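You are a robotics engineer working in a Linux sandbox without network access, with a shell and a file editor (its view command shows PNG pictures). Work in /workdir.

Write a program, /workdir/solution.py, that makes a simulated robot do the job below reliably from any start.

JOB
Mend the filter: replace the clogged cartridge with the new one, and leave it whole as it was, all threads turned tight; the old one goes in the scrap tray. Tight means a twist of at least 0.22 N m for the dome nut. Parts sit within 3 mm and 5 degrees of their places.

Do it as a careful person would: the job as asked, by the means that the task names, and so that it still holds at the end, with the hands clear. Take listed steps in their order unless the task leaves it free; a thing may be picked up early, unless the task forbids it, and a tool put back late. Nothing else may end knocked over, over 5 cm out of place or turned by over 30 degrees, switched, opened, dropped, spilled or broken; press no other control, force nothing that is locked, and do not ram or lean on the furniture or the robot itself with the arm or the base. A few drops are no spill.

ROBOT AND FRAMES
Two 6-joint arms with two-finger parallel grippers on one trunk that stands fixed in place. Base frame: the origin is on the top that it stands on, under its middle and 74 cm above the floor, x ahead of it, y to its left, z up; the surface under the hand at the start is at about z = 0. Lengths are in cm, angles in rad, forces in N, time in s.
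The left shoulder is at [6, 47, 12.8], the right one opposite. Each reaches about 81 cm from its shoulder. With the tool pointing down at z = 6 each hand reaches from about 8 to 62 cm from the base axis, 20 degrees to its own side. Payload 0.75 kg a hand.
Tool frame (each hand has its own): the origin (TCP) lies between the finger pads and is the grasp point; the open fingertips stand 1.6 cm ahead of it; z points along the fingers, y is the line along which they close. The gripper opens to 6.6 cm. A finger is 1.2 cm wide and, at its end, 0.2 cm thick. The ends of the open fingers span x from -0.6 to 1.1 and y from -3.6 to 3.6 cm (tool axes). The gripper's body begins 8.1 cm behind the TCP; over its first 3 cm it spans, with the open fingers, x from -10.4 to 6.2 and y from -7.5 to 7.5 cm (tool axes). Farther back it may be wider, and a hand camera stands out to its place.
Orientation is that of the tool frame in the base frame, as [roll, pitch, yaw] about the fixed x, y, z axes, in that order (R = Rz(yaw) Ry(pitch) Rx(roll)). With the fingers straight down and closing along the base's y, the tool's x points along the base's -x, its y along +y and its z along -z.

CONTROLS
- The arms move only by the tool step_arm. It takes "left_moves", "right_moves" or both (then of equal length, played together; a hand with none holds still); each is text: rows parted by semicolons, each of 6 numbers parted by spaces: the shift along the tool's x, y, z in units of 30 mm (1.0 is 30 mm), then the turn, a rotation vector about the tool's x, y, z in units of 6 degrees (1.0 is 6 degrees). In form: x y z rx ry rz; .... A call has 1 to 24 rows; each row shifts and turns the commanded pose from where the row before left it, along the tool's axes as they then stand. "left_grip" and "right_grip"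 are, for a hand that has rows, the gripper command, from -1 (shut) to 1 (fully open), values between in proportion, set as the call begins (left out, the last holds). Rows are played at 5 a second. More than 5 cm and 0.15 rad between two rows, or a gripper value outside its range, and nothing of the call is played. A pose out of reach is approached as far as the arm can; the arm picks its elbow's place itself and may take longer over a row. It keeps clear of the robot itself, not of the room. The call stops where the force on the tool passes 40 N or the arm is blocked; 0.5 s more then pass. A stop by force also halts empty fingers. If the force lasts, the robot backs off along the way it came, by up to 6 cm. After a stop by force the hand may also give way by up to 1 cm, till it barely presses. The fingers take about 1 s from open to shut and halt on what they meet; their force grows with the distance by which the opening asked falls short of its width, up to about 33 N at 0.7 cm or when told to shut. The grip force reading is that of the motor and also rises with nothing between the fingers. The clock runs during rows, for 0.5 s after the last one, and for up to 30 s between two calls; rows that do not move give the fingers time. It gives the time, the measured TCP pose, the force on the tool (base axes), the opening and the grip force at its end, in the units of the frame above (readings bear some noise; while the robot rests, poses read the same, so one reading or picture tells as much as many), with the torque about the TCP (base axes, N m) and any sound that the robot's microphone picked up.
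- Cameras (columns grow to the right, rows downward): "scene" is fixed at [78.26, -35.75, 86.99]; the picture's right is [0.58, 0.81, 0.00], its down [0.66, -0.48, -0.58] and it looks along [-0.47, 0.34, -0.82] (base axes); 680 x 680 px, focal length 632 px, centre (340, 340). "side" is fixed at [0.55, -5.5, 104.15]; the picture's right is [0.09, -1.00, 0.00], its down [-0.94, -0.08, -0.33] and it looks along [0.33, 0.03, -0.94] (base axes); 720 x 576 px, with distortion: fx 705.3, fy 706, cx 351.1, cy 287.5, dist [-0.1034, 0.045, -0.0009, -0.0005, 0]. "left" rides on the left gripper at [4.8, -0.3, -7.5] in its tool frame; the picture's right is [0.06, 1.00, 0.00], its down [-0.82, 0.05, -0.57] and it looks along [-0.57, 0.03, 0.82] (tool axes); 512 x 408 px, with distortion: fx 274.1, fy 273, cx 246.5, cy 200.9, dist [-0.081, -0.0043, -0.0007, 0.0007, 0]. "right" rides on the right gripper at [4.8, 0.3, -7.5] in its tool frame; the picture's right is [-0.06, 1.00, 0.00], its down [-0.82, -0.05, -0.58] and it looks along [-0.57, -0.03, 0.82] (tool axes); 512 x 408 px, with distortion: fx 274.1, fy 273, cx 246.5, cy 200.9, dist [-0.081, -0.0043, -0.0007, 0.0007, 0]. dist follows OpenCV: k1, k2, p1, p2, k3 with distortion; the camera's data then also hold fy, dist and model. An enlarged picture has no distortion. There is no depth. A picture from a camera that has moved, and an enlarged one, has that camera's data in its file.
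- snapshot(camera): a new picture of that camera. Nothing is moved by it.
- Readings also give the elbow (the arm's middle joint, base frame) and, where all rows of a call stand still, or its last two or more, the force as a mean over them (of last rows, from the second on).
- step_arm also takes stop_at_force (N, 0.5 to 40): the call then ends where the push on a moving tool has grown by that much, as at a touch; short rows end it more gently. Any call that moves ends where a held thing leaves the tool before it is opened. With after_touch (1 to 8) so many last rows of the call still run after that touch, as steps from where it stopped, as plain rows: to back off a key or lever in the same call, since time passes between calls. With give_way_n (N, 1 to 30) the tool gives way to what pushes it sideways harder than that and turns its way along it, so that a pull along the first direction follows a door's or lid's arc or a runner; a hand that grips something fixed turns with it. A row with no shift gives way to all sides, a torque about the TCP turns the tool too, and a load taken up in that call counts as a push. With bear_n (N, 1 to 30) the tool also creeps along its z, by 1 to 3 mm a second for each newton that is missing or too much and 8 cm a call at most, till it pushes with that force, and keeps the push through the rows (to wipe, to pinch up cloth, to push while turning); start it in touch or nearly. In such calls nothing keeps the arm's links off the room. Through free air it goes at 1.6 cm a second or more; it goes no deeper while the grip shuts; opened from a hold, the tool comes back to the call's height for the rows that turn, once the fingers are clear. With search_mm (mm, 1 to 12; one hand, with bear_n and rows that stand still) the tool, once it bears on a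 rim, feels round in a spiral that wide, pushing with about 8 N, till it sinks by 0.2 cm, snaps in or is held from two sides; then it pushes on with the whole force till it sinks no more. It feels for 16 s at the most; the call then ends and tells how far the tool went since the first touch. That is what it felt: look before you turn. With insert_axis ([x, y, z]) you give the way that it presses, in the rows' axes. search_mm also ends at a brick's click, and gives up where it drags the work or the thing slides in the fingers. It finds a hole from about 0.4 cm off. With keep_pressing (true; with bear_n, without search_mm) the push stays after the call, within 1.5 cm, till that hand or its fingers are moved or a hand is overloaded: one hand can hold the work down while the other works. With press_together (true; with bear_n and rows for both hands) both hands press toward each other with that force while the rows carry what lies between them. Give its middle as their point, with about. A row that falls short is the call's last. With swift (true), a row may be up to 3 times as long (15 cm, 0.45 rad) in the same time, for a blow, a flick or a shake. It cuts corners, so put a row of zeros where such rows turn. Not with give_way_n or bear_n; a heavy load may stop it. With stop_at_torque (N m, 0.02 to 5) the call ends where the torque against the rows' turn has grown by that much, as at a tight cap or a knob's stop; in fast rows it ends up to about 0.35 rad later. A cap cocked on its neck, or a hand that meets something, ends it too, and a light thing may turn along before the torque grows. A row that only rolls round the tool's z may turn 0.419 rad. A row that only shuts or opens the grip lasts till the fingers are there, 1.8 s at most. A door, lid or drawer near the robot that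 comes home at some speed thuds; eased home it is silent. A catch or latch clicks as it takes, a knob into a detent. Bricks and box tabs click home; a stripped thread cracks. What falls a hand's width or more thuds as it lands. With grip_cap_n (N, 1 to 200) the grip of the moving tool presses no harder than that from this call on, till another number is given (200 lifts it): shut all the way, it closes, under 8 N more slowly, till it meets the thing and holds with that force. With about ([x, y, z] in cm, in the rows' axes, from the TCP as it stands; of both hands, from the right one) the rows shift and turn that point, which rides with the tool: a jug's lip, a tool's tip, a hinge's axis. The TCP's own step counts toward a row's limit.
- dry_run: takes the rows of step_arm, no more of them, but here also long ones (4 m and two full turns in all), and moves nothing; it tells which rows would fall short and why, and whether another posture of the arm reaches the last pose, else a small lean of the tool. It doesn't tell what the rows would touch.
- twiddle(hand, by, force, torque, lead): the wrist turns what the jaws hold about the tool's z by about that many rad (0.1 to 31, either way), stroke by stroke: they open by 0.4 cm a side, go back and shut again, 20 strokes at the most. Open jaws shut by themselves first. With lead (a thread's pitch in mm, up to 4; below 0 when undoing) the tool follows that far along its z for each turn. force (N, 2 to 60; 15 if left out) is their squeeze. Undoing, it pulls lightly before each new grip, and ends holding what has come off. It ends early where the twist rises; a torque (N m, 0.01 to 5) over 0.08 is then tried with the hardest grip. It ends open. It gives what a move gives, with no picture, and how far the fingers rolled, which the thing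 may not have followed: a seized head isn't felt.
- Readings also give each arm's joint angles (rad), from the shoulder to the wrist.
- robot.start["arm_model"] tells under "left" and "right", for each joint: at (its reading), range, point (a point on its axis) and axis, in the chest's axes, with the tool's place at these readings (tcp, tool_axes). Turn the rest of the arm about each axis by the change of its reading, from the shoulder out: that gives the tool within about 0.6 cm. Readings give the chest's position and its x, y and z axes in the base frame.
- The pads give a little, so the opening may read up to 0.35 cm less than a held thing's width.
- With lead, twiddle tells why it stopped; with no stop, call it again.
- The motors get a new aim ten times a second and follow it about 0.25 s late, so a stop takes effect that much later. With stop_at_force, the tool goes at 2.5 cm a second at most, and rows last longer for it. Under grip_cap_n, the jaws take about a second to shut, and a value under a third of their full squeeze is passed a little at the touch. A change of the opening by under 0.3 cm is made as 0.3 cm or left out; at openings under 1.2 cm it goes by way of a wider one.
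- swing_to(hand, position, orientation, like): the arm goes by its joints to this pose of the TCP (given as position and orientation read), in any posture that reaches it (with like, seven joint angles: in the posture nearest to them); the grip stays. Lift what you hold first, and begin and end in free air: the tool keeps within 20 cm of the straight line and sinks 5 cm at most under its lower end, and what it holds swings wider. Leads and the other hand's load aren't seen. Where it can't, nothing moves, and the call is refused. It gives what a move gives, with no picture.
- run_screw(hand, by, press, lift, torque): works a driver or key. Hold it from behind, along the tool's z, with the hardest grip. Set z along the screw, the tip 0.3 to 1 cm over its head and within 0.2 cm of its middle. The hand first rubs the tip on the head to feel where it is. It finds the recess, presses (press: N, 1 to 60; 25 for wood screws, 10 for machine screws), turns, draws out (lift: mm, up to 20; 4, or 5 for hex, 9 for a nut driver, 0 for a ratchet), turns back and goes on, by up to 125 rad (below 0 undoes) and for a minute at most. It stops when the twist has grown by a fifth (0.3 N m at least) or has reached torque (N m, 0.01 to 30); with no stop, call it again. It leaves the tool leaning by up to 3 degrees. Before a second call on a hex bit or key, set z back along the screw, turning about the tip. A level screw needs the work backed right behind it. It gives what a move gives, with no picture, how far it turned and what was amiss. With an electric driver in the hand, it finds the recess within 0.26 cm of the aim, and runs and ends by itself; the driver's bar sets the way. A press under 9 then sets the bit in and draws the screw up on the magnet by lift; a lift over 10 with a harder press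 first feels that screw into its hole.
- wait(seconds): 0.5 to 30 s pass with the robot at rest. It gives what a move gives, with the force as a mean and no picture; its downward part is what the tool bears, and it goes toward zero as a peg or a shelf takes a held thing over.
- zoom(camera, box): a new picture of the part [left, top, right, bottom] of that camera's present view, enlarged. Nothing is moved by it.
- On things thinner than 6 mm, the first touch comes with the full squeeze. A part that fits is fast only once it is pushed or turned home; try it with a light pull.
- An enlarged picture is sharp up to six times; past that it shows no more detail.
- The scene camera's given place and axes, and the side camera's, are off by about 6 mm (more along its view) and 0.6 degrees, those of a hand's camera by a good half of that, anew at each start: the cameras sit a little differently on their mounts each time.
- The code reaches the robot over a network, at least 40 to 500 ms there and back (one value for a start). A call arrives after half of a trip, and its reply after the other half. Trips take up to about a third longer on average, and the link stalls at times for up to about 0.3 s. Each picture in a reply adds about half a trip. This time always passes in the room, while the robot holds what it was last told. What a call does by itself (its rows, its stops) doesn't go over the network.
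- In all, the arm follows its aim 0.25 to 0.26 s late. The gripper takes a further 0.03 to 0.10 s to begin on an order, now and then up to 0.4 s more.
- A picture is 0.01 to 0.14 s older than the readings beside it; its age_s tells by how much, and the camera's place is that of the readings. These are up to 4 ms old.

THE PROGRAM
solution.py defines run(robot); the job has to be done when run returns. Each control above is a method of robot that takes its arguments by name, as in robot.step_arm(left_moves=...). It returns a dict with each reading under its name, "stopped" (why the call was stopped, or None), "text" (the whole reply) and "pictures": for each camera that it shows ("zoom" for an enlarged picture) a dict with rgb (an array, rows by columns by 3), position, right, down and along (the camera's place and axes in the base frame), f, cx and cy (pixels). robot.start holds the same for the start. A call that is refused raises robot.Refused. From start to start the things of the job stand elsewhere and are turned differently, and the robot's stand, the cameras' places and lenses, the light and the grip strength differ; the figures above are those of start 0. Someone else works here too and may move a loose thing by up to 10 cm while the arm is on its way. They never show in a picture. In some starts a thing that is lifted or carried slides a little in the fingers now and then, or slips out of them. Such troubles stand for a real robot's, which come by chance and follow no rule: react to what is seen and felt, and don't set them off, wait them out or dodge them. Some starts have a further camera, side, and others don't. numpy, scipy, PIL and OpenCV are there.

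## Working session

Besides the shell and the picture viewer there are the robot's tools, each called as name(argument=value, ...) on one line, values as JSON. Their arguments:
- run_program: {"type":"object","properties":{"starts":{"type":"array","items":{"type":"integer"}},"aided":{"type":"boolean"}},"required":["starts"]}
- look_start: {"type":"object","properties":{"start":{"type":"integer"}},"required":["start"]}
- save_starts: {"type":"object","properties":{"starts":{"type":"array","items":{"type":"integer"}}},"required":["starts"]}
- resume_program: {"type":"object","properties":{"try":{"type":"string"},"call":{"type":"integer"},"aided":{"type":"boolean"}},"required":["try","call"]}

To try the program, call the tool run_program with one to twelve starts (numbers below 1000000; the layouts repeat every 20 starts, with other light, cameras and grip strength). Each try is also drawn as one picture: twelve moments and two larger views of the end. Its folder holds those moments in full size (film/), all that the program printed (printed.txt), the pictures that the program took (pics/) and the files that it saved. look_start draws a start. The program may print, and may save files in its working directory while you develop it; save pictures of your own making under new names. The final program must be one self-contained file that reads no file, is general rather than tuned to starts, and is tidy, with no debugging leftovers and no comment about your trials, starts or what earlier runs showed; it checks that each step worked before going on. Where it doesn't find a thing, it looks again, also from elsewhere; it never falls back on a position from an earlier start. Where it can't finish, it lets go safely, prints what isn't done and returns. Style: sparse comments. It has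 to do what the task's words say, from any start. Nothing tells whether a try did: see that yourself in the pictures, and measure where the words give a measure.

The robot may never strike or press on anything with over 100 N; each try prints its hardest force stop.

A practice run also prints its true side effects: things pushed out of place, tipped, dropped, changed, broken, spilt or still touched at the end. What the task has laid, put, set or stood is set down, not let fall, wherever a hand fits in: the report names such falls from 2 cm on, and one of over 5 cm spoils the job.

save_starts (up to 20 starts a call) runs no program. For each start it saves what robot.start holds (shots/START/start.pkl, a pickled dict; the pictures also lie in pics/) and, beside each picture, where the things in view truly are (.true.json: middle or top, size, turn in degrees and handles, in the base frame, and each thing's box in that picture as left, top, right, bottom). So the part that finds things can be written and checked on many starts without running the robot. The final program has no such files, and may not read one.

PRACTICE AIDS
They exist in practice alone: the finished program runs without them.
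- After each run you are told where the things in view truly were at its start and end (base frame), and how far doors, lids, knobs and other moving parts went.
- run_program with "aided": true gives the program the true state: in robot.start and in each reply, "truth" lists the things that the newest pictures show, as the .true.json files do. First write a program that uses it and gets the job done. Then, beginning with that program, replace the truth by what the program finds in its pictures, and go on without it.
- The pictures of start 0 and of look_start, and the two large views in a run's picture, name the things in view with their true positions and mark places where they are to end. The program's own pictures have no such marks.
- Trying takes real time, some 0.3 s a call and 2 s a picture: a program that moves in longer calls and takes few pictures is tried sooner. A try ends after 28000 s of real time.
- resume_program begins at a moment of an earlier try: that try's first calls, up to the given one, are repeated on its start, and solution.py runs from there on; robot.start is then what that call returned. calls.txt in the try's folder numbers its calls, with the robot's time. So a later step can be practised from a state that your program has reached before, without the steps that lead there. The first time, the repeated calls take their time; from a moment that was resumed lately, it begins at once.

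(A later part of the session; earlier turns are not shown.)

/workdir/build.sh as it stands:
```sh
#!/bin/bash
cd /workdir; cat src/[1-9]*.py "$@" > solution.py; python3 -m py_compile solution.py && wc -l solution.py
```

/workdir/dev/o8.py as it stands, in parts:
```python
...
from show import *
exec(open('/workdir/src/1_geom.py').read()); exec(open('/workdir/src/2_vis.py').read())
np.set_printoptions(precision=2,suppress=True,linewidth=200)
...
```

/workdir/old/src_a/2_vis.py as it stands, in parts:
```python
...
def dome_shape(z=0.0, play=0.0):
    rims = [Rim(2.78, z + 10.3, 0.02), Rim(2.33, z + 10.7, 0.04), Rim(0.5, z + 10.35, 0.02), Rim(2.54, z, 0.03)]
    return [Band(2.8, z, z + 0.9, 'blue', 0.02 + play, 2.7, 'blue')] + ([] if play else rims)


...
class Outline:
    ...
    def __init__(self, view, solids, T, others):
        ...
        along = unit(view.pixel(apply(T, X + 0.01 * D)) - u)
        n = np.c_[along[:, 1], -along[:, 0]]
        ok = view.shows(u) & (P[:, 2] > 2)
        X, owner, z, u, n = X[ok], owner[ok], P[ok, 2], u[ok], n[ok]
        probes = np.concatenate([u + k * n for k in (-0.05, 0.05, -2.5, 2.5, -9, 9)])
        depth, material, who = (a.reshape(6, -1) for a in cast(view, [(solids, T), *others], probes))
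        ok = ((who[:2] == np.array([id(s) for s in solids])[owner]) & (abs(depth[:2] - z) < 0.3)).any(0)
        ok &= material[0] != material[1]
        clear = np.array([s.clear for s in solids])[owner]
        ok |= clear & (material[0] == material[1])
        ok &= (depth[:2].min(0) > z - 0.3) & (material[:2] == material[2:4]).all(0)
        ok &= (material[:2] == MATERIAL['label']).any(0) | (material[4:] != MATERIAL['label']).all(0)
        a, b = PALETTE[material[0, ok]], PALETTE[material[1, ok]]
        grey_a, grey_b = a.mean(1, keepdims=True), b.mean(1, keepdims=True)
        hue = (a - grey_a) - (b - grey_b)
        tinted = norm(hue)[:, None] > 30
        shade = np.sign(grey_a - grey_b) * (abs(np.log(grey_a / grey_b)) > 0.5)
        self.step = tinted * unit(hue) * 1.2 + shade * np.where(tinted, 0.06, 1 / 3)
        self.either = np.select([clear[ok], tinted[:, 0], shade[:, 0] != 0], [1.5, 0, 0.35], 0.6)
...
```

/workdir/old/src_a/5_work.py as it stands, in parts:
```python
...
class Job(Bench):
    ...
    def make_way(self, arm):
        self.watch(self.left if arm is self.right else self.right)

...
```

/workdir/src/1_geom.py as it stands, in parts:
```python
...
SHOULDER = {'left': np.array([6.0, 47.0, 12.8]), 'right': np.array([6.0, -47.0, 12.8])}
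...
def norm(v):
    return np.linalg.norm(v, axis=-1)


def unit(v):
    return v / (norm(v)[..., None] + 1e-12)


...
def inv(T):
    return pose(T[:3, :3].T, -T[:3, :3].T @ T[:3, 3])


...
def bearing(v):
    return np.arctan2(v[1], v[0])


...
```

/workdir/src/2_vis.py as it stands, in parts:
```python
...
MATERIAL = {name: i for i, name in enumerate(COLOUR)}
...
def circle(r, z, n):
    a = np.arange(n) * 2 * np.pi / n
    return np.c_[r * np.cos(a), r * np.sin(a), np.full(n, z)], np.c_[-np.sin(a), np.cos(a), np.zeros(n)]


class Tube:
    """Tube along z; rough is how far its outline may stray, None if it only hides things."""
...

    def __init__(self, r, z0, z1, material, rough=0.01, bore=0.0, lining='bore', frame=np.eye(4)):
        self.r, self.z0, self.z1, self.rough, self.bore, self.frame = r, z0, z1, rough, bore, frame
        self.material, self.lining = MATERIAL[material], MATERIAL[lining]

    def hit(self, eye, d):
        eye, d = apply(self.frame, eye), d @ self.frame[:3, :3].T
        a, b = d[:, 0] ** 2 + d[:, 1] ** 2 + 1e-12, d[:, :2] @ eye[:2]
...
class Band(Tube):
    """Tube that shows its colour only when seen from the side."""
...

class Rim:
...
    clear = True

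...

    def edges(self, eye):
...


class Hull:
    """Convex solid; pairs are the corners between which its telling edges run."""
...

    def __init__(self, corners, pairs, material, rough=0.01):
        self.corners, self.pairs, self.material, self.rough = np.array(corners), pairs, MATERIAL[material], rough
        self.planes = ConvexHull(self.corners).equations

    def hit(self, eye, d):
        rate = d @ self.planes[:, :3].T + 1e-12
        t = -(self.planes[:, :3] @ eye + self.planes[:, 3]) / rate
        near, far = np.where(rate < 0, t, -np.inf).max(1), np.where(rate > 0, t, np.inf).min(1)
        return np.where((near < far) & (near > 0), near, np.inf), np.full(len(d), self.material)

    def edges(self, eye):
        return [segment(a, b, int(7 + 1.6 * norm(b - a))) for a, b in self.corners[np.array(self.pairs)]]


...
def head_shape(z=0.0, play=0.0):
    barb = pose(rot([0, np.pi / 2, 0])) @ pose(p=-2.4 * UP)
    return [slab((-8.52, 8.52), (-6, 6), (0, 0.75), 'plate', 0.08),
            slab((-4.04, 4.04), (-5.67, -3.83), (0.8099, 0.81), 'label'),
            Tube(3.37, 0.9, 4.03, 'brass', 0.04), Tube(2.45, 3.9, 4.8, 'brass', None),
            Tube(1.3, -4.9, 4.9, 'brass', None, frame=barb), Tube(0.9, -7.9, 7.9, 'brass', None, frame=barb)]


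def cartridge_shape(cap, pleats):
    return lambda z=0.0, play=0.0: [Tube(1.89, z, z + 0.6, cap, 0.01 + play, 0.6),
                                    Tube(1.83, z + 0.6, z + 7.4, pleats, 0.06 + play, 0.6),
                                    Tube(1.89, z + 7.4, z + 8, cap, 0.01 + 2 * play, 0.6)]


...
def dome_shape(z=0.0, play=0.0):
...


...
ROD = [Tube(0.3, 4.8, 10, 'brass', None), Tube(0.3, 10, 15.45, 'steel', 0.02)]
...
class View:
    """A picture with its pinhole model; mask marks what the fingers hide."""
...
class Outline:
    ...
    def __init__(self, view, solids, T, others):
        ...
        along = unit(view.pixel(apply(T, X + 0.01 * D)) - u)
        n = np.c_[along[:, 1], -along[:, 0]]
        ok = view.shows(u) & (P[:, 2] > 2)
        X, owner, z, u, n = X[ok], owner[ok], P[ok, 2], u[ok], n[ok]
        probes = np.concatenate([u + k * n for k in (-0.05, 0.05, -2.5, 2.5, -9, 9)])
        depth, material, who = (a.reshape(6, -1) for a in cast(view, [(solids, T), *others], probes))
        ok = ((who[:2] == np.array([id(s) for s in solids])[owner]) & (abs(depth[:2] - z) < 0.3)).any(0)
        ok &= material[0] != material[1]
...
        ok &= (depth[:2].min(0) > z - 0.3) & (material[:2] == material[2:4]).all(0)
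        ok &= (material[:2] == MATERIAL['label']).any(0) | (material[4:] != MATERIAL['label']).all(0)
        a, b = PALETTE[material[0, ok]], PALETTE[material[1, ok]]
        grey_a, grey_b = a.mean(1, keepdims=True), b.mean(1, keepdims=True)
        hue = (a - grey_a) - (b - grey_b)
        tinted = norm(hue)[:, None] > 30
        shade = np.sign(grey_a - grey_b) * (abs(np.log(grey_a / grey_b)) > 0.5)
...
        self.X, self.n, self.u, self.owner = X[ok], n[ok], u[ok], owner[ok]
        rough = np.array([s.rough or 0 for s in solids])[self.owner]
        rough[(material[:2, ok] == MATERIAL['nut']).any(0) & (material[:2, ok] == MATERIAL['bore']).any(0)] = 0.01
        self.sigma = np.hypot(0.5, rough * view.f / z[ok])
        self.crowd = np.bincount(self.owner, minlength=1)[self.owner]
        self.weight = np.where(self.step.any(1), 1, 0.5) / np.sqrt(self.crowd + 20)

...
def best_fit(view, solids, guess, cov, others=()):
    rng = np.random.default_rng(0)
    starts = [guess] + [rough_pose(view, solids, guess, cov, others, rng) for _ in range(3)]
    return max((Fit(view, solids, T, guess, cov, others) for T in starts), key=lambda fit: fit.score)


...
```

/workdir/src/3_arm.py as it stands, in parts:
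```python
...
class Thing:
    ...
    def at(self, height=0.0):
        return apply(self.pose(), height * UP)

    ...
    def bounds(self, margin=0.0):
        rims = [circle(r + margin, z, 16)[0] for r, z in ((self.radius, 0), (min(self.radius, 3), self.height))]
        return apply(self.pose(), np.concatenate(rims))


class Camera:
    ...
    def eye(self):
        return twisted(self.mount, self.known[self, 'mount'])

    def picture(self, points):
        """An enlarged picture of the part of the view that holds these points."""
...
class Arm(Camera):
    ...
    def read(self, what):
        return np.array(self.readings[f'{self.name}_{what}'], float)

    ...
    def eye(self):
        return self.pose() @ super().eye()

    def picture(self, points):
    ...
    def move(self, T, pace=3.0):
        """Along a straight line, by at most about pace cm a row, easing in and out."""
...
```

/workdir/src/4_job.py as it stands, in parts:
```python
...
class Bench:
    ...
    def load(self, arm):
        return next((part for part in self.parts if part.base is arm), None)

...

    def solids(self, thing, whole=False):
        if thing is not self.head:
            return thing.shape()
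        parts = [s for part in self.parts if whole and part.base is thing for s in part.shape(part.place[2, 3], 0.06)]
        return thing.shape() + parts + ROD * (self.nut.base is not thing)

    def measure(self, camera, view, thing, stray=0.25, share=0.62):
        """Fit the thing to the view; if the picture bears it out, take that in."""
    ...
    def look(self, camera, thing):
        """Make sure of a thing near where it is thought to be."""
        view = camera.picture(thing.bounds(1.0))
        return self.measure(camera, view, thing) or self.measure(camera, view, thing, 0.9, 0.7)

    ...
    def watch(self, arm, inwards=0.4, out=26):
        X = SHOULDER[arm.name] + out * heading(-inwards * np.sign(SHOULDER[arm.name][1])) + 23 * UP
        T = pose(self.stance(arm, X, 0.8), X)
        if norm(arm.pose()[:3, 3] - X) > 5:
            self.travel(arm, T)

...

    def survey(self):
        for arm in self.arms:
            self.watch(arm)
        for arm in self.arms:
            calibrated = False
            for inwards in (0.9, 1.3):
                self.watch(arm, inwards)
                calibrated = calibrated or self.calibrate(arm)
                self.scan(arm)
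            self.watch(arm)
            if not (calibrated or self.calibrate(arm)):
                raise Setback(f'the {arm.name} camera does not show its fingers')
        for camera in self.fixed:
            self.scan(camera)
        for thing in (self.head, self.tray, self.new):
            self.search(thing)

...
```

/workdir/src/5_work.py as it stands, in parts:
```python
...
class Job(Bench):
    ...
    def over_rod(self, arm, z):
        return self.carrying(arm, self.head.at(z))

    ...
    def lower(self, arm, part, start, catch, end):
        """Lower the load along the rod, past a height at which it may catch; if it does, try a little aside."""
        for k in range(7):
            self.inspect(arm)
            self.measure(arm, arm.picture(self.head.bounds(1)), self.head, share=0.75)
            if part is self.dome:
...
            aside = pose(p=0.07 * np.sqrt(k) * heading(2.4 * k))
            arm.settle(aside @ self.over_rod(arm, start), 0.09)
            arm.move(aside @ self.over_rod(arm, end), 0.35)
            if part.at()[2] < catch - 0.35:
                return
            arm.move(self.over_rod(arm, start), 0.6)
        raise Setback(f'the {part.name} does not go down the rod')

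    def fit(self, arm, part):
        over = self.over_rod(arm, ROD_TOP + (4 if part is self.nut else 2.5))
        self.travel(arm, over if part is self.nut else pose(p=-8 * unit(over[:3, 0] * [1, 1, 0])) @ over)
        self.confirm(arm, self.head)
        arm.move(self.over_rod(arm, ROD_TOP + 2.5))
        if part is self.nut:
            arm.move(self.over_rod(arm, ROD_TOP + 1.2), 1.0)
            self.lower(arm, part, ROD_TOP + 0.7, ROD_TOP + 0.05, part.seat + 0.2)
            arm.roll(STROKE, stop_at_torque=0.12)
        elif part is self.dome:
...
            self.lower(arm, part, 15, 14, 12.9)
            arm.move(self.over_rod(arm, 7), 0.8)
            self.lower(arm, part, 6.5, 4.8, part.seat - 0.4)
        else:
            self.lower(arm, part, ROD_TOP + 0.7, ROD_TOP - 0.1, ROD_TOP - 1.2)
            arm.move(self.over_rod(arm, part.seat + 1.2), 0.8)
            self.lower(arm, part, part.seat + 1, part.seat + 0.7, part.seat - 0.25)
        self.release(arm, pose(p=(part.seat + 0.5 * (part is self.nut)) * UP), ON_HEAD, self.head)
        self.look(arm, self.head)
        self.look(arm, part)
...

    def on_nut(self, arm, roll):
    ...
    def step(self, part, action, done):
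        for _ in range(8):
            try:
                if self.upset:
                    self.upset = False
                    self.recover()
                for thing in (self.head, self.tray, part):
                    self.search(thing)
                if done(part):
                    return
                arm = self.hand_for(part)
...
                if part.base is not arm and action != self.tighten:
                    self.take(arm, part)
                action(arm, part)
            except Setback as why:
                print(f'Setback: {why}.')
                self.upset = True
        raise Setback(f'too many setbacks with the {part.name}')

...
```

View /workdir/my/b5.png

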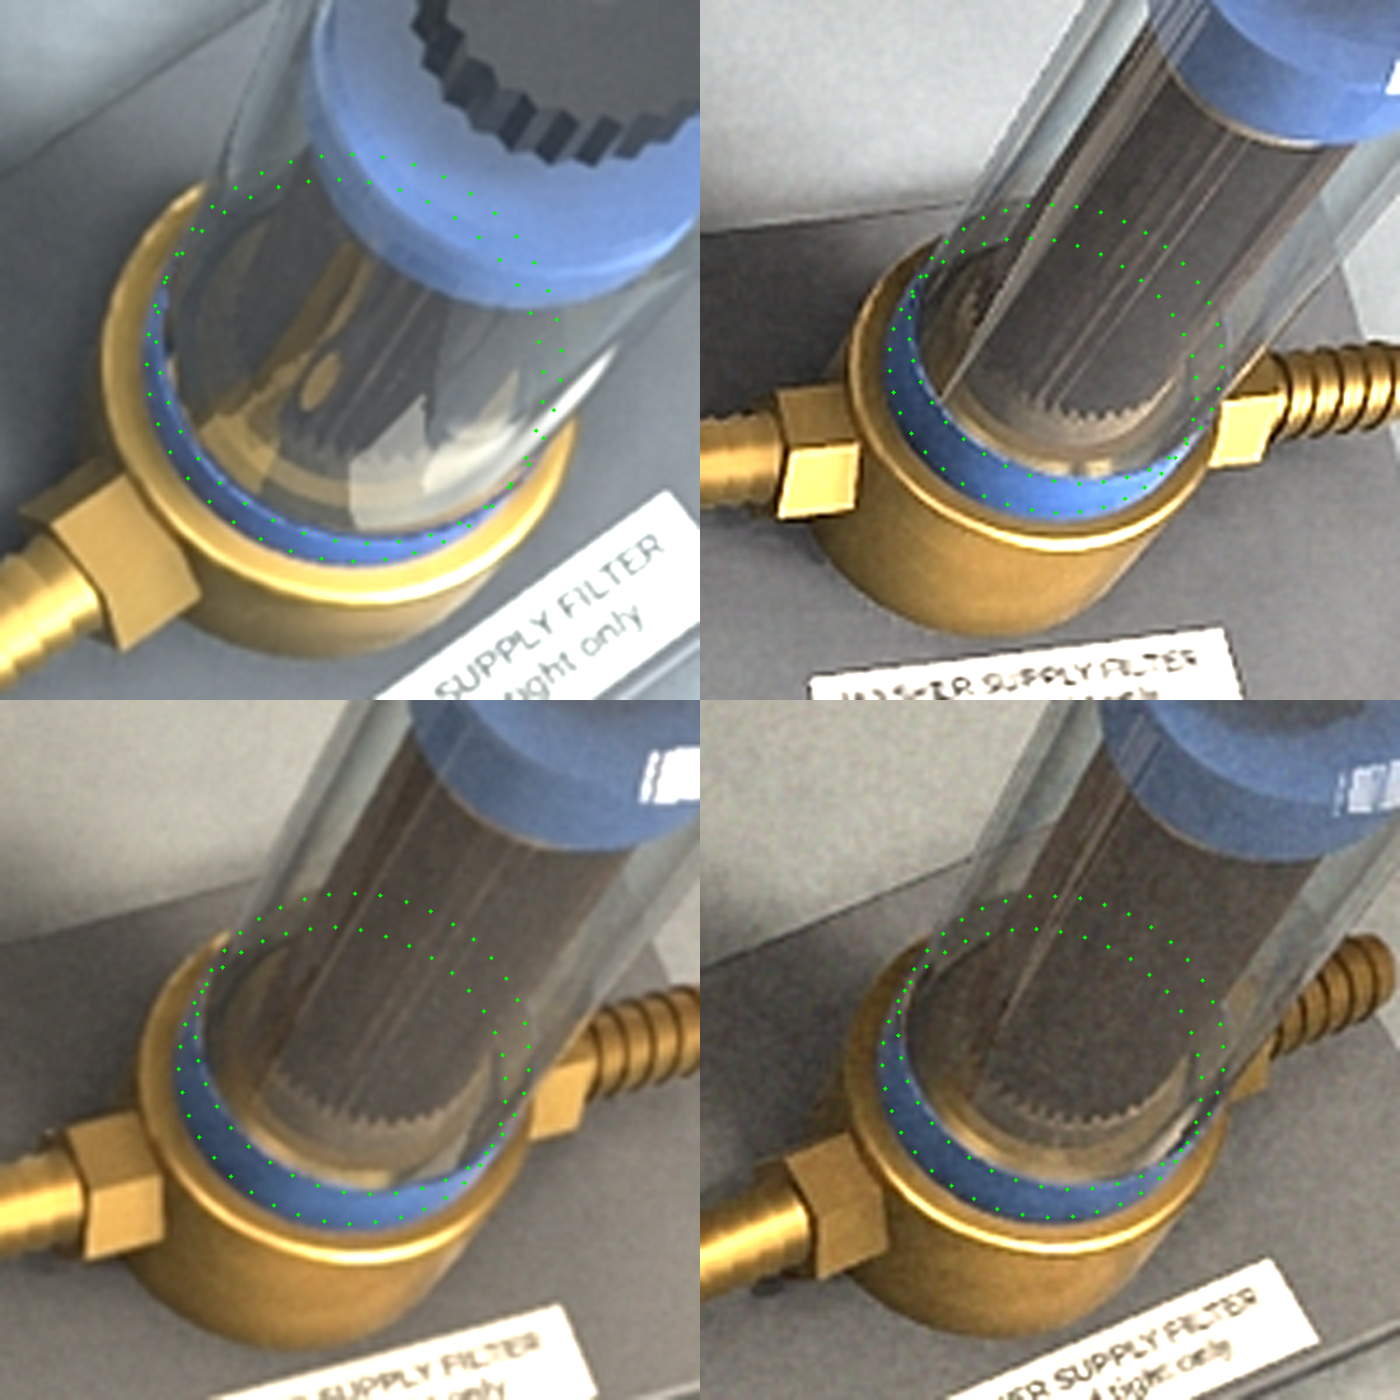

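```bash
cd /workdir; python3 - <<'E'
p='src/2_vis.py'; s=open(p).read()
a=s.index('class Rim:'); b=s.index('class Hull:')
s=s[:a]+'''class Rim:
    """Round edge of something clear, seen from above; a pale one shows against the table, paler on its outside."""
    clear = True

    def __init__(self, r, z, rough, pale=False):
        self.r, self.z, self.rough, self.pale = r, z, rough, pale

    def edges(self, eye):
        return [circle(self.r, self.z, 97 if self.r > 1 else 41)] if norm(eye[:2]) < eye[2] / 3 else []


'''+s[b:]
s=s.replace('''None if it only hides things."""
    clear = False''','''None if it only hides things."""
    clear = pale = False''').replace('''telling edges run."""
    clear = False''','''telling edges run."""
    clear = pale = False''')
s=s.replace('''    rims = [Rim(2.78, z + 10.3, 0.02), Rim(2.33, z + 10.7, 0.04), Rim(0.5, z + 10.35, 0.02), Rim(2.54, z, 0.03)]
    return [Band(2.8, z, z + 0.9, 'blue', 0.02 + play, 2.7, 'blue')] + ([] if play else rims)''',
'''    rims = [Rim(2.8, z + 10.3, 0.015), Rim(2.4, z + 10.7, 0.02), Rim(2.5, z + 10.1, 0.02),
            Rim(0.49, z + 10.1, 0.02), Rim(2.5, z, 0.02, pale=True)]
    return [Band(2.85, z, z + 0.95, 'blue', 0.03 + play, 2.8, 'blue')] + ([] if play else rims)''')
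s=s.replace('''        clear = np.array([s.clear for s in solids])[owner]
        ok |= clear & (material[0] == material[1])
''','''        clear, pale = np.array([(s.clear, s.pale) for s in solids])[owner].T
        ok |= clear & (material[0] == material[1]) & (~pale | (material[0] == MATERIAL['table']))
''')
s=s.replace('''        self.step = tinted * unit(hue) * 1.2 + shade * np.where(tinted, 0.06, 1 / 3)
        self.either = np.select([clear[ok], tinted[:, 0], shade[:, 0] != 0], [1.5, 0, 0.35], 0.6)''',
'''        self.step = tinted * unit(hue) * 1.2 + shade * np.where(tinted, 0.06, 1 / 3) + pale[ok, None] / 2
        self.either = np.select([tinted[:, 0] | pale[ok], clear[ok], shade[:, 0] != 0], [0, 1.5, 0.35], 0.6)''')
open(p,'w').write(s)

p='src/4_job.py'; s=open(p).read()
s=s.replace('''    def solids(self, thing, whole=False):''','''    def other(self, arm):
        return self.left if arm is self.right else self.right

    def solids(self, thing, whole=False):''')
s=s.replace('''    def survey(self):''','''    def look_across(self, arm, part):
        """See a part at the filter from the side, if there is room for this arm beside the other one."""
        way = (self.head.at() - SHOULDER[arm.name])[:2]
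        if norm(way) > 45:
            self.watch(arm, abs(bearing(way)), max(26, norm(way) - 26))
            view = arm.picture(np.r_[self.head.bounds(0.5), part.bounds(1)[:16]])
            if self.measure(arm, view, self.head, share=0.7):
                self.measure(arm, view, part, share=0.7)

    def survey(self):''')
open(p,'w').write(s)

p='src/5_work.py'; s=open(p).read()
s=s.replace('''self.head, share=0.75)
            aside''','''self.head, share=0.75)
            if part is self.dome:
                self.look_across(self.other(arm), part)
            aside''')
s=s.replace('''        elif part is self.dome:
            self.lower(arm, part, 15,''','''        elif part is self.dome:
            arm.move(self.over_rod(arm, 15.4), 1.0)
            self.lower(arm, part, 15,''')
s=s.replace('''        self.look(arm, self.head)
        self.look(arm, part)
''','''        self.look(arm, self.head)
        self.look(arm, part)
        self.look_across(self.other(arm), part)
''')
s=s.replace("self.watch(self.left if arm is self.right else self.right)","self.watch(self.other(arm))")
open(p,'w').write(s)
E
cat > dev/o9.py <<'E'
import sys; sys.path[:0]=['/workdir','/workdir/dev']
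from show import *
exec(open('/workdir/src/1_geom.py').read()); exec(open('/workdir/src/2_vis.py').read())
np.set_printoptions(precision=2,suppress=True,linewidth=200)
SH={'filter head':lambda:head_shape()+ROD,'scrap tray':tray_shape,'clogged cartridge':cartridge_shape('tan','dirt'),'new cartridge':cartridge_shape('white','paper'),'pressure disc':disc_shape,'dome':dome_shape,'dome nut':nut_shape}
for run in ('020_start30','020_start20','017_start16'):
    d=load(run)
    for i,f in enumerate(d['fits']):
        if f['name']!='dome': continue
        v=d['views'][f['view']]; view=View(v['pic']); view.mask=v['mask']
        g=best_fit(view,dome_shape(),f['guess'],f['cov'],[(SH[n](),T) for n,(b,T) in f['state'].items() if n!='dome'])
        tl=lambda T: np.degrees((v['eye']@T)[:2,2])
        print(run,i,'share %.2f -> %.2f'%(f['share'],g.share),'tilt',tl(f['T']),'->',tl(g.T),'%.1f'%norm(tl(g.T)),'true',v['truth']['filter dome']['tilt'],'sd',np.degrees(np.sqrt(np.diag(np.linalg.inv(g.info+np.linalg.inv(f['cov'])))[3:5])))
E
python3 dev/o9.py
```

```text
020_start30 22 share 0.86 -> 0.92 tilt [ 0.15 -1.59] -> [-1.09 -0.76] 1.3 true 1 sd [0.78 0.74]
020_start30 23 share 0.84 -> 0.83 tilt [-2.34 -1.05] -> [-1.18 -0.35] 1.2 true 1 sd [0.13 0.12]
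020_start30 24 share 0.88 -> 0.97 tilt [-0.33  0.2 ] -> [-0.49  0.29] 0.6 true 0 sd [0.07 0.07]
020_start30 63 share 0.88 -> 1.00 tilt [-0.06 -0.04] -> [-0.28  0.21] 0.4 true 0 sd [0.06 0.06]
020_start30 64 share 0.93 -> 1.00 tilt [-0.14  0.03] -> [-0.24  0.1 ] 0.3 true 0 sd [0.07 0.07]
020_start30 65 share 0.93 -> 0.93 tilt [-0.11  0.08] -> [-0.18  0.11] 0.2 true 0 sd [0.08 0.08]
020_start30 66 share 0.86 -> 0.85 tilt [ 0.1  -0.24] -> [ 0.11 -0.45] 0.5 true 1 sd [0.11 0.09]
020_start30 68 share 0.87 -> 0.94 tilt [ 1.86 -0.86] -> [-0.08 -0.56] 0.6 true 0 sd [0.78 0.72]
020_start30 70 share 0.90 -> 0.91 tilt [ 1.71 -3.06] -> [ 1.87 -3.75] 4.2 true 4 sd [0.7  0.73]
020_start30 72 share 0.87 -> 0.93 tilt [ 3.02 -2.76] -> [ 2.23 -1.68] 2.8 true 3 sd [0.65 0.65]
020_start30 74 share 0.87 -> 0.94 tilt [ 1.55 -0.6 ] -> [ 1.89 -2.14] 2.9 true 3 sd [0.57 0.59]
020_start30 76 share 0.92 -> 0.94 tilt [ 2.32 -3.6 ] -> [ 0.56 -1.27] 1.4 true 1 sd [0.59 0.58]
020_start30 78 share 0.88 -> 0.92 tilt [ 2.03 -0.45] -> [1.1  0.85] 1.4 true 2 sd [0.55 0.53]
020_start30 80 share 0.85 -> 0.91 tilt [ 1.92 -1.25] -> [ 1.22 -0.03] 1.2 true 1 sd [0.5  0.52]
020_start30 82 share 0.84 -> 0.90 tilt [ 3.17 -3.36] -> [ 1.21 -0.03] 1.2 true 1 sd [0.46 0.47]
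020_start30 84 share 0.74 -> 0.90 tilt [3.2  2.38] -> [0.68 1.56] 1.7 true 2 sd [0.42 0.41]
020_start30 86 share 0.78 -> 0.90 tilt [ 1.11 -0.48] -> [-1.03 -1.2 ] 1.6 true 1 sd [0.41 0.41]
020_start30 88 share 0.83 -> 0.88 tilt [-1.41 -2.41] -> [-0.73 -1.91] 2.0 true 2 sd [0.4  0.39]
020_start30 91 share 0.90 -> 0.86 tilt [ 0.13 -0.32] -> [ 0.05 -0.28] 0.3 true 0 sd [0.48 0.46]
020_start20 22 share 0.93 -> 0.89 tilt [-0.33 -0.36] -> [-0.44 -1.49] 1.6 true 1 sd [0.8  0.83]
020_start20 23 share 0.84 -> 0.80 tilt [ 0.93 -1.55] -> [-1.2   2.74] 3.0 true 1 sd [0.23 0.15]
020_start20 24 share 0.99 -> 0.99 tilt [0.19 0.25] -> [0.09 0.32] 0.3 true 0 sd [0.07 0.07]
020_start20 61 share 0.84 -> 1.00 tilt [0.2  0.09] -> [-0.01  0.35] 0.4 true 0 sd [0.06 0.06]
020_start20 62 share 0.92 -> 1.00 tilt [0.11 0.15] -> [-0.05  0.29] 0.3 true 0 sd [0.07 0.07]
020_start20 63 share 0.99 -> 0.96 tilt [0.12 0.13] -> [0.02 0.21] 0.2 true 0 sd [0.08 0.08]
020_start20 64 share 0.81 -> 0.84 tilt [0.52 0.6 ] -> [0.11 0.61] 0.6 true 0 sd [0.11 0.11]
020_start20 66 share 0.97 -> 0.91 tilt [0.26 0.61] -> [2.13 2.09] 3.0 true 1 sd [0.82 0.82]
020_start20 68 share 0.94 -> 0.90 tilt [-0.2   0.81] -> [-0.11  1.78] 1.8 true 0 sd [0.84 0.8 ]
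020_start20 71 share 0.98 -> 0.92 tilt [-0.21  0.42] -> [-0.38  0.46] 0.6 true 0 sd [0.61 0.62]
017_start16 14 share 0.82 -> 1.00 tilt [0.16 0.12] -> [-0.01  0.24] 0.2 true 0 sd [0.06 0.06]
017_start16 15 share 0.97 -> 1.00 tilt [0.04 0.12] -> [-0.11  0.2 ] 0.2 true 0 sd [0.07 0.07]
017_start16 16 share 0.96 -> 0.82 tilt [0.01 0.17] -> [-0.08  0.2 ] 0.2 true 0 sd [0.1  0.11]
017_start16 17 share 0.81 -> 0.84 tilt [-0.22 -1.02] -> [-2.95  2.18] 3.7 true 0 sd [0.15 0.13]
017_start16 19 share 0.93 -> 0.91 tilt [1.37 2.58] -> [1.07 2.8 ] 3.0 true 2 sd [0.73 0.88]
017_start16 21 share 0.90 -> 0.88 tilt [-1.49  0.09] -> [-2.29  0.93] 2.5 true 2 sd [0.75 0.8 ]
```

```bash
cd /workdir; python3 - <<'E'
p='src/2_vis.py'; s=open(p).read()
a=s.index('class Rim:'); b=s.index('class Hull:')
s=s[:a]+'''class Rim:
    """Round edge of something clear, which hides nothing and shows well only from above."""
    clear = True

    def __init__(self, r, z, rough):
        self.r, self.z, self.rough = r, z, rough

    def edges(self, eye):
        return [circle(self.r, self.z, 97 if self.r > 1 else 41)] if norm(eye[:2]) < eye[2] / 3 else []


'''+s[b:]
s=s.replace('clear = pale = False','clear = False')
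s=s.replace('''    rims = [Rim(2.8, z + 10.3, 0.015), Rim(2.4, z + 10.7, 0.02), Rim(2.5, z + 10.1, 0.02),
            Rim(0.49, z + 10.1, 0.02), Rim(2.5, z, 0.02, pale=True)]
''','''    rims = [Rim(2.8, z + 10.3, 0.02), Rim(2.4, z + 10.7, 0.03), Rim(2.5, z + 10.1, 0.03), Rim(0.49, z + 10.1, 0.04)]
''')
s=s.replace('''        clear, pale = np.array([(s.clear, s.pale) for s in solids])[owner].T
        ok |= clear & (material[0] == material[1]) & (~pale | (material[0] == MATERIAL['table']))
''','''        clear = np.array([s.clear for s in solids])[owner]
        ok |= clear & (material[0] == material[1])
''')
s=s.replace(" + pale[ok, None] / 2","").replace("np.select([tinted[:, 0] | pale[ok], clear[ok], shade[:, 0] != 0], [0, 1.5, 0.35], 0.6)","np.select([clear[ok], tinted[:, 0], shade[:, 0] != 0], [1.5, 0, 0.35], 0.6)")
open(p,'w').write(s)
E
grep -n pale src/*.py; python3 dev/o9.py | awk '{print $1,$2,$6,$(NF-5),$(NF-4),$(NF-3),$(NF-1),$NF}' | column -c 200; ./build.sh dev/hook.py dev/full.py
```

```text
1343 solution.pybash: column: command not found
```

run_program(starts=[41,43,45,47,52,54], aided=true)

```text
start 41: the program crashed; ended at 1634 s after 905 calls; force stops 0; side effects: wf bowl is still touched; picture: runs/021_start41/film.png
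truly, at the start (base frame, cm): filter head middle [31.5, -1.8, 8.0], turned -94.0 degrees; new cartridge middle [27.0, 18.9, 4.0], turned -121.0 degrees; pressure disc middle [31.5, -1.8, 13.4], turned -94.0 degrees; filter dome middle [31.5, -1.8, 9.4], turned -94.0 degrees; dome nut middle [31.5, -1.8, 15.4], turned -94.0 degrees; clogged cartridge middle [31.5, -1.8, 8.8], turned -94.0 degrees; scrap top [30.9, -21.3, 0.4], turned -91.0 degrees; scrap tray middle [30.9, -21.3, 1.8], turned -91.0 degrees; filter leaflet middle [54.0, 30.7, 13.3], turned -91.0 degrees
truly, at the end (base frame, cm): filter head middle [31.6, -1.7, 8.0], turned -94.0 degrees; new cartridge middle [31.5, -1.7, 8.8], turned -123.0 degrees; pressure disc middle [30.5, -2.9, 15.0], turned -48.0 degrees; filter dome middle [29.4, -38.2, 29.4], turned -118.0 degrees; dome nut middle [14.9, -10.1, 0.8], turned 32.0 degrees; clogged cartridge middle [30.9, -21.1, 4.4], turned -109.0 degrees; scrap top [30.9, -21.3, 0.4], turned -91.0 degrees; scrap tray middle [30.9, -21.3, 1.8], turned -91.0 degrees; filter leaflet middle [54.0, 30.7, 13.3], turned -91.0 degrees
                                                                                                                                                                                                                                                                                                                                                                                                                                                                                                                                                                                                               
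END t 1633.6 left ['fit the dome', 'fit the dome nut', 'tighten the dome nut']
Traceback (most recent call last):
  File "solution.py", line 1341, in run
    j.let_go()
    ~~~~~~~~^^
  File "solution.py", line 1219, in let_go
    self.park(arm, self.load(arm))
    ~~~~~~~~~^^^^^^^^^^^^^^^^^^^^^
  File "solution.py", line 1017, in park
    self.set_down(arm, self.parking(arm, part))
                       ~~~~~~~~~~~~^^^^^^^^^^^
  File "solution.py", line 1003, in parking
    for p in self.sweep(hand, thing, thing.at()):
             ~~~~~~~~~~^^^^^^^^^^^^^^^^^^^^^^^^^
  File "solution.py", line 990, in sweep
    back = -self.grasp(arm, self.dome, X)[:2, 2]
            ~~~~~~~~~~^^^^^^^^^^^^^^^^^^^
  File "solution.py", line 917, in grasp
    R = self.stance(arm, X, self.lean(arm, part, np.clip(np.arctan2(x, -z), 0.42, 0.55)))
                            ~~~~~~~~~^^^^^^^^^^^^^^^^^^^^^^^^^^^^^^^^^^^^^^^^^^^^^^^^^^^
  File "solution.py", line 922, in lean
    top = self.head.at(ROD_TOP + part.hold + (1 if part is self.nut else 2))
  File "solution.py", line 566, in at
    return apply(self.pose(), height * UP)
                 ~~~~~~~~~^^
  File "solution.py", line 563, in pose
    return self.base.pose() @ self.local() if self.base else self.local()
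                                                             ~~~~~~~~~~^^
  File "solution.py", line 560, in local
    return twisted(self.place, self.known[self])
  File "solution.py", line 62, in twisted
    return T @ pose(rot(x[3:]), x[:3])
           ~~^~~~~~~~~~~~~~~~~~~~~~~~~
ValueError: matmul: Input operand 0 does not have enough dimensions (has 0, gufunc core with signature (n?,k),(k,m?)->(n?,m?) requires 1)

start 43: the program ran to its end; ended at 841 s after 405 calls; force stops 0; side effects: none; picture: runs/021_start43/film.png
truly, at the start (base frame, cm): filter head middle [34.6, 0.0, 8.0], turned -96.0 degrees; new cartridge middle [33.5, 20.9, 4.0], turned -96.0 degrees; pressure disc middle [34.6, 0.0, 13.4], turned -96.0 degrees; filter dome middle [34.6, 0.0, 9.4], turned -96.0 degrees; dome nut middle [34.6, 0.0, 15.4], turned -96.0 degrees; clogged cartridge middle [34.6, 0.0, 8.8], turned -96.0 degrees; scrap top [39.0, -21.4, 0.4], turned -100.0 degrees; scrap tray middle [39.0, -21.4, 1.8], turned -100.0 degrees; filter leaflet middle [52.2, 33.5, 13.3], turned -97.0 degrees
truly, at the end (base frame, cm): filter head middle [34.6, 0.0, 8.0], turned -96.0 degrees; new cartridge middle [34.6, -0.1, 8.8], turned -110.0 degrees; pressure disc middle [34.6, 0.0, 13.4], turned -96.0 degrees; filter dome middle [34.6, 0.0, 9.4], turned 22.0 degrees; dome nut middle [34.6, 0.0, 15.5], turned -46.0 degrees; clogged cartridge middle [39.2, -21.3, 4.4], turned -117.0 degrees; scrap top [39.0, -21.4, 0.4], turned -100.0 degrees; filter leaflet middle [52.2, 33.5, 13.3], turned -97.0 degrees; scrap tray middle [39.0, -21.4, 1.8], turned -100.0 degrees
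ome nut local [ 0.    0.   14.66] true rel [0.  0.  7.5]
The filter is mended.
                                                                                                                                                                                                                                                                                                                                                                                                                                                                                                                                                                                                                                                                                                                                                                                                                                                                                                                                                                                                                                                                                                                                                                                                                                                                                                                                                                                                                                                                                                                                                                                                                                                                                                                                                                                                                                                                                                                                                                                                                                                                                                                                                                                                                                                                                                                                                                                                                 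                                                                               
END t 841.2 left []

start 45: the program ran to its end; ended at 732 s after 420 calls; force stops 0; side effects: none; picture: runs/021_start45/film.png
truly, at the start (base frame, cm): filter head middle [22.0, 1.5, 8.0], turned -110.0 degrees; new cartridge middle [17.0, 18.6, 4.0], turned -73.0 degrees; pressure disc middle [22.0, 1.5, 13.4], turned -110.0 degrees; filter dome middle [22.0, 1.5, 9.4], turned -110.0 degrees; dome nut middle [22.0, 1.5, 15.4], turned -110.0 degrees; clogged cartridge middle [22.0, 1.5, 8.8], turned -110.0 degrees; scrap top [16.3, -25.4, 0.4], turned -107.0 degrees; filter leaflet middle [43.8, 30.3, 13.3], turned -93.0 degrees; scrap tray middle [16.3, -25.4, 1.8], turned -107.0 degrees
truly, at the end (base frame, cm): filter head middle [21.6, 1.4, 8.0], turned -113.0 degrees; new cartridge middle [21.6, 1.4, 8.8], turned -76.0 degrees; pressure disc middle [21.5, 1.4, 13.4], turned -114.0 degrees; filter dome middle [21.6, 1.5, 9.4], turned -114.0 degrees; dome nut middle [21.6, 1.4, 15.4], turned -10.0 degrees; clogged cartridge middle [16.0, -26.2, 4.4], turned -117.0 degrees; scrap top [16.3, -25.4, 0.4], turned -107.0 degrees; filter leaflet middle [43.8, 30.3, 13.3], turned -93.0 degrees; scrap tray middle [16.3, -25.4, 1.8], turned -107.0 degrees
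ome nut local [ 0.    0.   14.68] true rel [0.  0.  7.4]
The filter is mended.
                                                                                                                                                                                                                                                                                                                                                                                                                                                                                                                                                                                                                                                                                                                                                                                                                                                                                                                                                                                                                                                                                                                                                                                                                                                                                                                                                                                                                                                                                                                                                                                                                                                                                                                                                                                                                                                                                                                                                                                                                                                                                                                                                                                                                                                                                                                                                                                                                 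                                                                               
END t 732.0 left []

start 47: the program ran to its end; ended at 861 s after 501 calls; force stops 0; side effects: none; picture: runs/021_start47/film.png
truly, at the start (base frame, cm): filter head middle [37.7, 5.6, 8.0], turned -69.0 degrees; new cartridge middle [32.5, 23.4, 4.0], turned -68.0 degrees; pressure disc middle [37.7, 5.6, 13.4], turned -69.0 degrees; filter dome middle [37.7, 5.6, 9.4], turned -69.0 degrees; dome nut middle [37.7, 5.6, 15.4], turned -69.0 degrees; clogged cartridge middle [37.7, 5.6, 8.8], turned -69.0 degrees; scrap top [31.1, -22.6, 0.4], turned -82.0 degrees; scrap tray middle [31.1, -22.6, 1.8], turned -82.0 degrees; filter leaflet middle [58.5, 30.6, 13.3], turned -89.0 degrees
truly, at the end (base frame, cm): filter head middle [37.2, 4.0, 8.0], turned -55.0 degrees; new cartridge middle [37.1, 4.0, 8.8], turned -66.0 degrees; pressure disc middle [37.2, 3.9, 13.4], turned -46.0 degrees; filter dome middle [37.2, 3.9, 9.4], turned -53.0 degrees; dome nut middle [37.2, 4.0, 15.5], turned 53.0 degrees; clogged cartridge middle [31.2, -22.6, 4.4], turned -82.0 degrees; scrap top [31.1, -22.6, 0.4], turned -82.0 degrees; scrap tray middle [31.1, -22.6, 1.8], turned -82.0 degrees; filter leaflet middle [58.5, 30.6, 13.3], turned -89.0 degrees
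ome nut local [ 0.    0.   14.67] true rel [0.  0.  7.5]
The filter is mended.
                                                                                                                                                                                                                                                                                                                                                                                                                                                                                                                                                                                                                                                                                                                                                                                                                                                                                                                                                                                                                                                                                                                                                                                                                                                                                                                                                                                                                                                                                                                                                                                                                                                                                                                                                                                                                                                                                                                                                                                                                                                                                                                                                                                                                                                                                                                                                                                                                 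                                                                               
END t 861.1 left []

start 52: the program ran to its end; ended at 1032 s after 658 calls; force stops 0; side effects: none; picture: runs/021_start52/film.png
truly, at the start (base frame, cm): filter head middle [38.4, 2.6, 8.0], turned -100.0 degrees; new cartridge middle [33.6, 22.9, 4.0], turned -128.0 degrees; pressure disc middle [38.4, 2.6, 13.4], turned -100.0 degrees; filter dome middle [38.4, 2.6, 9.4], turned -100.0 degrees; dome nut middle [38.4, 2.6, 15.4], turned -100.0 degrees; clogged cartridge middle [38.4, 2.6, 8.8], turned -100.0 degrees; scrap top [36.0, -24.0, 0.4], turned -87.0 degrees; scrap tray middle [36.0, -24.0, 1.8], turned -87.0 degrees; filter leaflet middle [58.4, 24.2, 13.3], turned -92.0 degrees
truly, at the end (base frame, cm): filter head middle [38.3, 2.5, 8.0], turned -98.0 degrees; new cartridge middle [38.3, 2.5, 8.8], turned -139.0 degrees; pressure disc middle [38.2, 2.4, 13.4], turned -88.0 degrees; filter dome middle [38.2, 2.5, 9.4], turned -126.0 degrees; dome nut middle [38.3, 2.5, 15.4], turned 19.0 degrees; clogged cartridge middle [36.0, -24.1, 4.4], turned -118.0 degrees; scrap top [36.0, -24.0, 0.4], turned -87.0 degrees; scrap tray middle [36.0, -24.0, 1.8], turned -87.0 degrees; filter leaflet middle [58.4, 24.2, 13.3], turned -92.0 degrees
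truly, parts that move: brown mailer left outer wall turns from 90 (shut) to 0 (open) degrees: 0 at the start, 0 to 0 on the way, 0 at the end; brown mailer left back ear turns from 90 (shut) to 0 (open) degrees: 0 at the start, 0 to 0 on the way, 0 at the end; brown mailer left lid wing turns from 90 (shut) to 0 (open) degrees: 0 at the start, 0 to 0 on the way, 0 at the end
me nut local [ 0.    0.   14.65] true rel [0.  0.  7.4]
The filter is mended.
                                                                                                                                                                                                                                                                                                                                                                                                                                                                                                                                                                                                                                                                                                                                                                                                                                                                                                                                                                                                                                                                                                                                                                                                                                                                                                                                                                                                                                                                                                                                                                                                                                                                                                                                                                                                                                                                                                                                                                                                                       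                                                                                                                                                                                                                                                                                                                                                                                                                                                                         
END t 1032.0 left []

start 54: the program ran to its end; ended at 767 s after 406 calls; force stops 0; side effects: none; picture: runs/021_start54/film.png
truly, at the start (base frame, cm): filter head middle [20.9, 2.8, 8.0], turned -87.0 degrees; new cartridge middle [17.8, 17.6, 4.0], turned -104.0 degrees; pressure disc middle [20.9, 2.8, 13.4], turned -87.0 degrees; filter dome middle [20.9, 2.8, 9.4], turned -87.0 degrees; dome nut middle [20.9, 2.8, 15.4], turned -87.0 degrees; clogged cartridge middle [20.9, 2.8, 8.8], turned -87.0 degrees; scrap top [23.6, -31.0, 0.4], turned -93.0 degrees; filter leaflet middle [40.8, 23.8, 13.3], turned -84.0 degrees; scrap tray middle [23.6, -31.0, 1.8], turned -93.0 degrees
truly, at the end (base frame, cm): filter head middle [20.9, 2.8, 8.0], turned -87.0 degrees; new cartridge middle [20.9, 2.8, 8.8], turned -107.0 degrees; pressure disc middle [20.9, 2.8, 13.4], turned -88.0 degrees; filter dome middle [20.9, 2.8, 9.4], turned -88.0 degrees; dome nut middle [20.9, 2.8, 15.4], turned 3.0 degrees; clogged cartridge middle [23.4, -31.1, 4.4], turned -117.0 degrees; scrap top [23.6, -31.0, 0.4], turned -93.0 degrees; filter leaflet middle [40.8, 23.8, 13.3], turned -84.0 degrees; scrap tray middle [23.6, -31.0, 1.8], turned -93.0 degrees
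ome nut local [ 0.    0.   14.69] true rel [0.  0.  7.4]
The filter is mended.
                                                                                                                                                                                                                                                                                                                                                                                                                                                                                                                                                                                                                                                                                                                                                                                                                                                                                                                                                                                                                                                                                                                                                                                                                                                                                                                                                                                                                                                                                                                                                                                                                                                                                                                                                                                                                                                                                                                                                                                                                                                                                                                                                                                                                                                                                                                                                                                                                 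                                                                               
END t 767.0 left []
```

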